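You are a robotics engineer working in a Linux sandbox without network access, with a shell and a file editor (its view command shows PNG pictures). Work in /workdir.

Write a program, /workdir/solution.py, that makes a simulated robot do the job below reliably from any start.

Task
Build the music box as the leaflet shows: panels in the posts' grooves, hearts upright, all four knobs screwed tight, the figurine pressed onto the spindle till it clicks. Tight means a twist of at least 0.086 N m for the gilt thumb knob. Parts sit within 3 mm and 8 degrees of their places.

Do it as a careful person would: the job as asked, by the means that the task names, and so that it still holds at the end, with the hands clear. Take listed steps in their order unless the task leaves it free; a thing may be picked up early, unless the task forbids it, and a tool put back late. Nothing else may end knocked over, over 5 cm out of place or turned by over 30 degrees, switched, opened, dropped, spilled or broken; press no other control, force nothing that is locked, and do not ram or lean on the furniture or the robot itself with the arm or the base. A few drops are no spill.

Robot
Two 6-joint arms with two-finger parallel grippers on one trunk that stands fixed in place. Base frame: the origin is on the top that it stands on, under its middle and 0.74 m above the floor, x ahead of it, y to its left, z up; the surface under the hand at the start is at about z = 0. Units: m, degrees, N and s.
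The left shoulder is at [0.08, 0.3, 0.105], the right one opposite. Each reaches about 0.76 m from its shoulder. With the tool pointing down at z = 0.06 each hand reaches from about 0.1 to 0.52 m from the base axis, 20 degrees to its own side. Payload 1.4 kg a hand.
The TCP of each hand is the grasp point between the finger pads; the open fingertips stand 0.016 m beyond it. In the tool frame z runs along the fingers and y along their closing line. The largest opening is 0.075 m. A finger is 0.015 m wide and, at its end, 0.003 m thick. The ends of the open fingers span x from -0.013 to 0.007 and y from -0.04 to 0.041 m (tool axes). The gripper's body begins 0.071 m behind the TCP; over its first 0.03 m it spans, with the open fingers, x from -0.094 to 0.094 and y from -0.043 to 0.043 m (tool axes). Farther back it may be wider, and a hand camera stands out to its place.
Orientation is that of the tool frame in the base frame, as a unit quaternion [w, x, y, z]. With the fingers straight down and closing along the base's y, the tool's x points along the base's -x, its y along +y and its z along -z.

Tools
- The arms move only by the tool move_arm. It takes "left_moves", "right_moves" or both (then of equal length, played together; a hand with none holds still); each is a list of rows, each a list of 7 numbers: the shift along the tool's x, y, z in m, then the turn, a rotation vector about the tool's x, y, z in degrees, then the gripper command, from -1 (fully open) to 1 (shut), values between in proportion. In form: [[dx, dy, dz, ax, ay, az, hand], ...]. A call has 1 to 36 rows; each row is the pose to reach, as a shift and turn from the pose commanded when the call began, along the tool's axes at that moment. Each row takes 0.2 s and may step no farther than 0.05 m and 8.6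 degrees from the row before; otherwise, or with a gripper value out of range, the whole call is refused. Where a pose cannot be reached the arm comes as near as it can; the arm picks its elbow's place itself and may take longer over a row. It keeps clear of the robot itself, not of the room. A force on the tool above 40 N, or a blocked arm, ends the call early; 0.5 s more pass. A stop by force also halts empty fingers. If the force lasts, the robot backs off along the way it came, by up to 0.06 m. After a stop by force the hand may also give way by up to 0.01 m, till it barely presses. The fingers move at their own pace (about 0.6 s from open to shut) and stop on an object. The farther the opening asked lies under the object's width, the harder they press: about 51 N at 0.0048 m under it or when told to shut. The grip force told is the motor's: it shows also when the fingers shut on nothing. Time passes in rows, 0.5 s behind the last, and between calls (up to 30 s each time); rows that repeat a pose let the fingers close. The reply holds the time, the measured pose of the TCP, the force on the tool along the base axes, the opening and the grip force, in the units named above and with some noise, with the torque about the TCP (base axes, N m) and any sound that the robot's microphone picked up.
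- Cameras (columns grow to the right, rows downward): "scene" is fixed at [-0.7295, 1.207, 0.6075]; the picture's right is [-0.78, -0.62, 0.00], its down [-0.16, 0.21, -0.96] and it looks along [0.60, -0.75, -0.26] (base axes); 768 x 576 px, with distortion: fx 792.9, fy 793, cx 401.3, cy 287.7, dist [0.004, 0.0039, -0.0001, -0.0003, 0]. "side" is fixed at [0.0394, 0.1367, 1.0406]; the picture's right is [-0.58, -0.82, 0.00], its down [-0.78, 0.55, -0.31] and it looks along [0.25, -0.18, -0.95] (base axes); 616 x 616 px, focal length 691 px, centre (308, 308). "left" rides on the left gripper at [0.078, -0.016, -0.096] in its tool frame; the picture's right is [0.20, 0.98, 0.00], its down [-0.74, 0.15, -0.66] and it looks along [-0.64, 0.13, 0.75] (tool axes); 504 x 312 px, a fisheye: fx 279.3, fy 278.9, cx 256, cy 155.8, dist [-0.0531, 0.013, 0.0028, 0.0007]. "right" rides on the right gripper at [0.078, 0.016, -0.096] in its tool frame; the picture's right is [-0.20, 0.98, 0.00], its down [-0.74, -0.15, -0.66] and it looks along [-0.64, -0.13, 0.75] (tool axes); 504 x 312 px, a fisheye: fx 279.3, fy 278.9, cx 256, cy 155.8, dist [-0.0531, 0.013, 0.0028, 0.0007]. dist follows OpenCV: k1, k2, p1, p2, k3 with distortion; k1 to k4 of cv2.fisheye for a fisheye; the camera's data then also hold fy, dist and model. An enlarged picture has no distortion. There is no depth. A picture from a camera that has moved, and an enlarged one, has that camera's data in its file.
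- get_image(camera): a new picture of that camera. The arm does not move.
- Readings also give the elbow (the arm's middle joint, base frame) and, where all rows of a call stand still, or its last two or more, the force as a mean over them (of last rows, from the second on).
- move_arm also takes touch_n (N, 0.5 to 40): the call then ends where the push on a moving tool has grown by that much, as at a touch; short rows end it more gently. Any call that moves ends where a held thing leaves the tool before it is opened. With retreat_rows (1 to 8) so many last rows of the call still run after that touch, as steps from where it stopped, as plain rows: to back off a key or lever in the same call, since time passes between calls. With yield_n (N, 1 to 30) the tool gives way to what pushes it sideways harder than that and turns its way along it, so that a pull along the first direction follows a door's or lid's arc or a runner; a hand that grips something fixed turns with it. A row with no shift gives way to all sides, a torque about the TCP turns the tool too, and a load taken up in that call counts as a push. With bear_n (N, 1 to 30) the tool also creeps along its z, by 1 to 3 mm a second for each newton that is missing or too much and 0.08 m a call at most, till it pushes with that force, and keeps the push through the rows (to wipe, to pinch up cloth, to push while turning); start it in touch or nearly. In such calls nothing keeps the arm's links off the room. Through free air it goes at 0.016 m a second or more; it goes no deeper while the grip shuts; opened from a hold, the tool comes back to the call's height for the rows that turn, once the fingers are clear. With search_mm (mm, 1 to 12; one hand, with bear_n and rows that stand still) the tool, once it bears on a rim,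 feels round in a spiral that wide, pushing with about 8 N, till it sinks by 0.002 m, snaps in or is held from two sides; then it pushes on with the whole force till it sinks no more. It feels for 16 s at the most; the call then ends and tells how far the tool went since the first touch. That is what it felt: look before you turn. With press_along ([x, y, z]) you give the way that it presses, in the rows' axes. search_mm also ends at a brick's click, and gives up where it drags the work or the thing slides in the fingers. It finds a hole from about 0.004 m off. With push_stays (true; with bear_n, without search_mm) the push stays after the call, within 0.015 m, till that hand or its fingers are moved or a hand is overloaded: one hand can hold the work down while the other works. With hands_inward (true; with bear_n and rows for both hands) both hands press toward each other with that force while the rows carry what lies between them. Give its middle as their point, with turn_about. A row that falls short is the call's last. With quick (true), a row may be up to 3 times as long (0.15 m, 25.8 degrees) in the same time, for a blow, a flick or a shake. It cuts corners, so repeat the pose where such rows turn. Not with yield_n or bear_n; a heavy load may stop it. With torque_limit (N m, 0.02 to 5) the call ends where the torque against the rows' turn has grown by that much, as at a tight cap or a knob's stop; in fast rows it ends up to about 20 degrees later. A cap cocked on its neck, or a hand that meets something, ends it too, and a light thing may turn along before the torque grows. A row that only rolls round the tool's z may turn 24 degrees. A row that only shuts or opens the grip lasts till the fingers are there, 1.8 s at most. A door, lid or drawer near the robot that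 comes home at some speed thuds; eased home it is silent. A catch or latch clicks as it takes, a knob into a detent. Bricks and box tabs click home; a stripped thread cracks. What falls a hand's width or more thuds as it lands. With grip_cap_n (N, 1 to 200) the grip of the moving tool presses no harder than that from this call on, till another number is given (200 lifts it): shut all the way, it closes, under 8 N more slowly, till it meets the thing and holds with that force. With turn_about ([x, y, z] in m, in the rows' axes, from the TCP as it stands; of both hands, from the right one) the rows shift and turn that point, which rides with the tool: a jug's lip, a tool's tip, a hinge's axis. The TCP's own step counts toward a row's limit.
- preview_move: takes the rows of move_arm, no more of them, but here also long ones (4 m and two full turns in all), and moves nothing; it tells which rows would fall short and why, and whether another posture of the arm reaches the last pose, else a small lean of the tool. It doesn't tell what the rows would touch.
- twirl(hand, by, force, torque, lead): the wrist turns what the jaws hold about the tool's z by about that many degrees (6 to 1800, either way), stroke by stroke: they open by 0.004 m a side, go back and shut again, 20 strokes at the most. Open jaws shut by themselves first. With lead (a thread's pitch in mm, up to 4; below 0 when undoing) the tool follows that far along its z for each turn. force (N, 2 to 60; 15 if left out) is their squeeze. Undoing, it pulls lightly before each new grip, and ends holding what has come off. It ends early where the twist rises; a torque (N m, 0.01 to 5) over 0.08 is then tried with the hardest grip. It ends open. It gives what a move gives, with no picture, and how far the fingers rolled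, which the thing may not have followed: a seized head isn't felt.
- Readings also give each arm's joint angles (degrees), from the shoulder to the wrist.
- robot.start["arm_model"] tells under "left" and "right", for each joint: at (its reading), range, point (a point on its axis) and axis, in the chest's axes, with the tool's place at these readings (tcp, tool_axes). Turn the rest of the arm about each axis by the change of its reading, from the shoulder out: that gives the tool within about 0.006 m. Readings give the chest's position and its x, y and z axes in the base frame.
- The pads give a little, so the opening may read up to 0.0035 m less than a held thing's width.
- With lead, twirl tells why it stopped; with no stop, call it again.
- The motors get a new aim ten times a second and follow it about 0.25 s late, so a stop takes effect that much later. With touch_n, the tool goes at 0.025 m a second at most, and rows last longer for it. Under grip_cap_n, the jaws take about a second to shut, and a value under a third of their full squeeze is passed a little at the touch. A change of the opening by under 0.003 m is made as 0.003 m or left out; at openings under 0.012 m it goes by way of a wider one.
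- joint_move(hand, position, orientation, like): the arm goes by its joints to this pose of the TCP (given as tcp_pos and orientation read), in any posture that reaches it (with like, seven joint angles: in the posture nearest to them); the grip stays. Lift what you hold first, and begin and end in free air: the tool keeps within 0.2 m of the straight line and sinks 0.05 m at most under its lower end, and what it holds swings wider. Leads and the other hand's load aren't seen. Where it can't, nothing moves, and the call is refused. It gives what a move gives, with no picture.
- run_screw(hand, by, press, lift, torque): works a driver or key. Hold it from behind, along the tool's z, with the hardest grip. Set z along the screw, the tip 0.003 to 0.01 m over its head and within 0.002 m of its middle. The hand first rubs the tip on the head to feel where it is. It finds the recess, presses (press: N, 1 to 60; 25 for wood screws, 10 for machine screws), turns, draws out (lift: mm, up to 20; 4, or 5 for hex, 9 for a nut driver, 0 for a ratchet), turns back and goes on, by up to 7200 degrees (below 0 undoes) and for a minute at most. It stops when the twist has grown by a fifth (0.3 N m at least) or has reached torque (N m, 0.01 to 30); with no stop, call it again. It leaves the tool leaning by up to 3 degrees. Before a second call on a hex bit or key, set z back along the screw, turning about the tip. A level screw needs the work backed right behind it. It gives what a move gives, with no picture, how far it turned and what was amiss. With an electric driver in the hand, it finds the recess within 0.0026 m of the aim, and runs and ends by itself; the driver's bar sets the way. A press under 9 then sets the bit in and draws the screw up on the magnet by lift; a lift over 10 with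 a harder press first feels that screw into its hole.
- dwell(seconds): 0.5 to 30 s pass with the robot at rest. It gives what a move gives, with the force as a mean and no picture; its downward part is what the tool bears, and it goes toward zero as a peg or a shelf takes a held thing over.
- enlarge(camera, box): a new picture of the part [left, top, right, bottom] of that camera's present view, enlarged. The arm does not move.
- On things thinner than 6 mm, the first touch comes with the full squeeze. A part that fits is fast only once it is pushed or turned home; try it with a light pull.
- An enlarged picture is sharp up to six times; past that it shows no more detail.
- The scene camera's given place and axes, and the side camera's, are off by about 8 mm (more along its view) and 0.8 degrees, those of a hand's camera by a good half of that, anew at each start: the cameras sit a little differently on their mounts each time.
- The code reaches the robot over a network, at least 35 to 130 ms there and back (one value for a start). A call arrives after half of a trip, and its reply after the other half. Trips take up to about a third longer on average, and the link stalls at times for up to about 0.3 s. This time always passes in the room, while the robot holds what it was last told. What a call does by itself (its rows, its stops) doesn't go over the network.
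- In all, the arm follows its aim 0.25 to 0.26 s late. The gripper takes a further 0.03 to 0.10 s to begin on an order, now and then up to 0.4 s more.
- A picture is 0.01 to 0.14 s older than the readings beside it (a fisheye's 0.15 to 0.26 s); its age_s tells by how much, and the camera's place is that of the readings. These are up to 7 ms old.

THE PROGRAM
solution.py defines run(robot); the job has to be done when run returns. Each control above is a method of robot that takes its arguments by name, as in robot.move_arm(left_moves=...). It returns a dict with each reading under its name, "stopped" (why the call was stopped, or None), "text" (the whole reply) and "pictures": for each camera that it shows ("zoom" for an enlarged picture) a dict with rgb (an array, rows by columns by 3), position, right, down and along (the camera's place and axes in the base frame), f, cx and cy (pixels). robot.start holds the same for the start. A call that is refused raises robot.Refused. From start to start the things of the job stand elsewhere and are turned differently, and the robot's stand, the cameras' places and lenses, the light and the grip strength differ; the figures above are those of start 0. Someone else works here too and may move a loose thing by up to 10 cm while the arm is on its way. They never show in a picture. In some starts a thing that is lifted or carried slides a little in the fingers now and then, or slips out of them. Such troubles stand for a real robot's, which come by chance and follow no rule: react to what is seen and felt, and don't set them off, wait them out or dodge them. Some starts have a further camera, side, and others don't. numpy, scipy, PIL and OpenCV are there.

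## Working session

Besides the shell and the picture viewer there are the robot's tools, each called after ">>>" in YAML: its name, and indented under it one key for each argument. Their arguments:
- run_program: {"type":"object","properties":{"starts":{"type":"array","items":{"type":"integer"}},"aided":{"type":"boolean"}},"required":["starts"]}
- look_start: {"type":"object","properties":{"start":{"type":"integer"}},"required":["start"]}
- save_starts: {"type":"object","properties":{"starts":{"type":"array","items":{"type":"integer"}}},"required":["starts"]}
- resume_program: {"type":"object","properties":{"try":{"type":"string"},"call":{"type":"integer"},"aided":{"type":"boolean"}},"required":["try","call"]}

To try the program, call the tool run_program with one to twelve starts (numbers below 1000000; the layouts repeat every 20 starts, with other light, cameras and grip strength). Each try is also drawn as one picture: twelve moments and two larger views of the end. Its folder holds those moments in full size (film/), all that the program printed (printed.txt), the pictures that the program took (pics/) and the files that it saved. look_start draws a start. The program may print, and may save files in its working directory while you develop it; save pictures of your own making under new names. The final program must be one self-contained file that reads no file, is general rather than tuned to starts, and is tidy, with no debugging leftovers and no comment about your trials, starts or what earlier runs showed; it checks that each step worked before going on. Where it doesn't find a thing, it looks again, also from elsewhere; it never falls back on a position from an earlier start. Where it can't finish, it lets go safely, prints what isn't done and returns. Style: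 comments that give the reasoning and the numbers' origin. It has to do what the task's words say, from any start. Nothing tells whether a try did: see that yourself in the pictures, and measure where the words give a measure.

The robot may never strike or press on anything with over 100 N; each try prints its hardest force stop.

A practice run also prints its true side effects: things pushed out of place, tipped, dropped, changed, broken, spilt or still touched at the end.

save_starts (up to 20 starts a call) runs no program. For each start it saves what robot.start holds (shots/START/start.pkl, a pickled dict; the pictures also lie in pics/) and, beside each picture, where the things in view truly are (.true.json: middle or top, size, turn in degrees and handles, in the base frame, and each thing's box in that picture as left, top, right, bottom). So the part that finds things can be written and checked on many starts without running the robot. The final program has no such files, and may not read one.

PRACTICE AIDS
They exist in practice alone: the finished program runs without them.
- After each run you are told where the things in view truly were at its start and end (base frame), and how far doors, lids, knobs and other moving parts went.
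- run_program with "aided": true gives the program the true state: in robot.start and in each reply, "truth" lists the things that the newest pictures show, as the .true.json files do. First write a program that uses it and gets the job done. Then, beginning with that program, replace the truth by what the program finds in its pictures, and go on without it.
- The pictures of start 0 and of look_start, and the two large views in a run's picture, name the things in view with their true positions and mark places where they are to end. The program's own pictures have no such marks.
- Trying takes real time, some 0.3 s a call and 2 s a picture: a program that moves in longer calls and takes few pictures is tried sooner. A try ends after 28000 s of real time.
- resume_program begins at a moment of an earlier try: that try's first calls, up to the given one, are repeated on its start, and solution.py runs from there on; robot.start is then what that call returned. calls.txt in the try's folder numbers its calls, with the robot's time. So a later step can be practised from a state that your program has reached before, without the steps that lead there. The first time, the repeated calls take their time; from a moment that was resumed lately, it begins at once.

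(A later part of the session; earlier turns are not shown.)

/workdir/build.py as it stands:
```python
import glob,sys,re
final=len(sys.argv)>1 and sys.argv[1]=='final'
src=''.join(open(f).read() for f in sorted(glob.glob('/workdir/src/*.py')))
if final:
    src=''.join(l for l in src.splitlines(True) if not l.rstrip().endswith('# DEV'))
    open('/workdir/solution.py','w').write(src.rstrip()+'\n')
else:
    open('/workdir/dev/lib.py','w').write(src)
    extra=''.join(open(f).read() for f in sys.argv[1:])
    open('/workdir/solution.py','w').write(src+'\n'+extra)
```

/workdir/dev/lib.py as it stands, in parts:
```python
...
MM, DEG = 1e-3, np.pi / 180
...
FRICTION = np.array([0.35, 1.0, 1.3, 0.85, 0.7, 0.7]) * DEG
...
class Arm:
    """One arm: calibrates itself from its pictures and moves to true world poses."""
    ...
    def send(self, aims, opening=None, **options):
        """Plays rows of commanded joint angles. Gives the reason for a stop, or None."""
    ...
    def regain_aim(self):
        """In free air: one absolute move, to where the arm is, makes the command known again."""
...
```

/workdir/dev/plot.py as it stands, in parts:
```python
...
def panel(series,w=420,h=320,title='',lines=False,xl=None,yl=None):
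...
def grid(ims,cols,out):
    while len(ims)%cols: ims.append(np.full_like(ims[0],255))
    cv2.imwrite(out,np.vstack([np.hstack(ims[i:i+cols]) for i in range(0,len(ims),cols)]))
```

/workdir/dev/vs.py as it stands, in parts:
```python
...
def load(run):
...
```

```bash
cd /workdir; cat > dev/x5.py <<'E'
def run(robot):
    rng=np.random.default_rng(0);out=[]
    arm=Arm(robot,'right');arm.regain_aim();q0=arm.motor.copy()
    for k in range(110):
        t=q0+max(k-14,0)*0.02*DEG
        back=t-FRICTION*(2);go=t+FRICTION
        arm.send([back,back,go,go,go])
        out.append(np.r_[go,arm.motor]/DEG)
    pickle.dump(np.array(out),open('o.pkl','wb'))
E
python3 build.py dev/x5.py; cat dev/plot.py
```

```text
import numpy as np,cv2
def panel(series,w=420,h=320,title='',lines=False,xl=None,yl=None):
    im=np.full((h,w,3),255,np.uint8)
    X=np.concatenate([np.ravel(s[0]) for s in series]);Y=np.concatenate([np.ravel(s[1]) for s in series])
    x0,x1=xl or (X.min(),X.max());y0,y1=yl or (Y.min(),Y.max())
    dx=(x1-x0) or 1;dy=(y1-y0) or 1
    P=lambda x,y:(int(45+(x-x0)/dx*(w-55)),int(h-25-(y-y0)/dy*(h-45)))
    def ticks(a,b):
        st=10**np.floor(np.log10(max(b-a,1e-9)/2))
        for m in (0.5,1,2,5):
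            if (b-a)/(st*m)<9: st*=m;break
        return np.arange(np.ceil(a/st),np.floor(b/st)+1)*st
    for t in ticks(x0,x1):
        cv2.line(im,P(t,y0),P(t,y1),(120,)*3 if abs(t)<1e-12 else (225,)*3);cv2.putText(im,'%g'%round(t,4),(P(t,y0)[0]-10,h-8),0,0.35,(0,0,0))
    for t in ticks(y0,y1):
        cv2.line(im,P(x0,t),P(x1,t),(120,)*3 if abs(t)<1e-12 else (225,)*3);cv2.putText(im,'%g'%round(t,4),(2,P(x0,t)[1]+4),0,0.35,(0,0,0))
    C=[(200,0,0),(0,0,220),(0,150,0),(0,140,220),(180,0,180),(90,90,0),(0,0,0)]
    for k,s in enumerate(series):
        pts=[P(a,b) for a,b in zip(np.ravel(s[0]),np.ravel(s[1]))]
        for p in pts: cv2.circle(im,p,2,C[k%7],-1)
        if lines: cv2.polylines(im,[np.int32(pts)],False,C[k%7])
    cv2.putText(im,title,(50,14),0,0.45,(0,0,0))
    return im
def grid(ims,cols,out):
    while len(ims)%cols: ims.append(np.full_like(ims[0],255))
    cv2.imwrite(out,np.vstack([np.hstack(ims[i:i+cols]) for i in range(0,len(ims),cols)]))
```

>>> run_program:
  starts: [0]

```text
start 0: the program ran to its end; ended at 221 s after 111 calls; force stops 0; side effects: none; picture: runs/011_start0/film.png
truly, at the start (base frame, m): musical movement middle [0.437, 0.118, 0.054], turned 177.0 degrees; grooved corner post middle [0.384, 0.07, 0.043], turned -78.0 degrees; grooved corner post middle [0.429, -0.099, 0.043], turned -157.0 degrees; grooved corner post middle [0.158, -0.073, 0.025], turned -150.0 degrees; grooved corner post middle [0.152, -0.03, 0.025], turned -102.0 degrees; long striped panel middle [0.42, 0.24, 0.041], turned -90.0 degrees; long striped panel middle [0.36, 0.24, 0.041], turned -90.0 degrees; short striped panel middle [0.3, 0.24, 0.041], turned -90.0 degrees; short striped panel middle [0.24, 0.24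, 0.041], turned -90.0 degrees; music box deck middle [0.385, -0.295, 0.027], turned -90.0 degrees; gilt thumb knob middle [0.27, -0.22, 0.028], turned -90.0 degrees; gilt thumb knob middle [0.27, -0.275, 0.028], turned -90.0 degrees; gilt thumb knob middle [0.27, -0.33, 0.028], turned -90.0 degrees; gilt thumb knob middle [0.27, -0.385, 0.028], turned -90.0 degrees; turntable figurine middle [0.476, -0.295, 0.034], turned 154.0 degrees; pink baby t-shirt middle [0.268, 0.476, 0.034], its own corners (two of the hem, then the upper outer ends) [[0.22, 0.437, 0.002], [0.251, 0.454, 0.002], [0.348, 0.425, 0.006], [0.231, 0.566, 0.001]], the middle of its top edge [0.348, 0.519, 0.008], 23% lying open
truly, at the end (base frame, m): musical movement middle [0.437, 0.118, 0.054], turned 177.0 degrees; grooved corner post middle [0.384, 0.07, 0.043], turned -78.0 degrees; grooved corner post middle [0.429, -0.099, 0.043], turned -157.0 degrees; grooved corner post middle [0.158, -0.073, 0.025], turned -150.0 degrees; grooved corner post middle [0.152, -0.03, 0.025], turned -102.0 degrees; long striped panel middle [0.42, 0.24, 0.041], turned -90.0 degrees; long striped panel middle [0.36, 0.24, 0.041], turned -90.0 degrees; short striped panel middle [0.3, 0.24, 0.041], turned -90.0 degrees; short striped panel middle [0.24, 0.24, 0.041], turned -90.0 degrees; music box deck middle [0.385, -0.295, 0.027], turned -90.0 degrees; gilt thumb knob middle [0.27, -0.22, 0.028], turned -90.0 degrees; gilt thumb knob middle [0.27, -0.275, 0.028], turned -90.0 degrees; gilt thumb knob middle [0.27, -0.33, 0.028], turned -90.0 degrees; gilt thumb knob middle [0.27, -0.385, 0.028], turned -90.0 degrees; turntable figurine middle [0.476, -0.295, 0.034], turned 154.0 degrees; music box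 plinth middle [0.345, -0.07, 0.055], turned -90.0 degrees
```

```bash
cd /workdir/dev; cat > p1.py <<'E'
import pickle,numpy as np
from plot import *
o=pickle.load(open('/workdir/runs/011_start0/o.pkl','rb'))
grid([panel([(np.arange(len(o)),o[:,j]-o[:,6+j])],w=400,h=240,title='lead j%d'%(j+1),lines=True) for j in range(6)],3,'/workdir/v/a.png')
E
python3 p1.py
```

```text
(no output)
```

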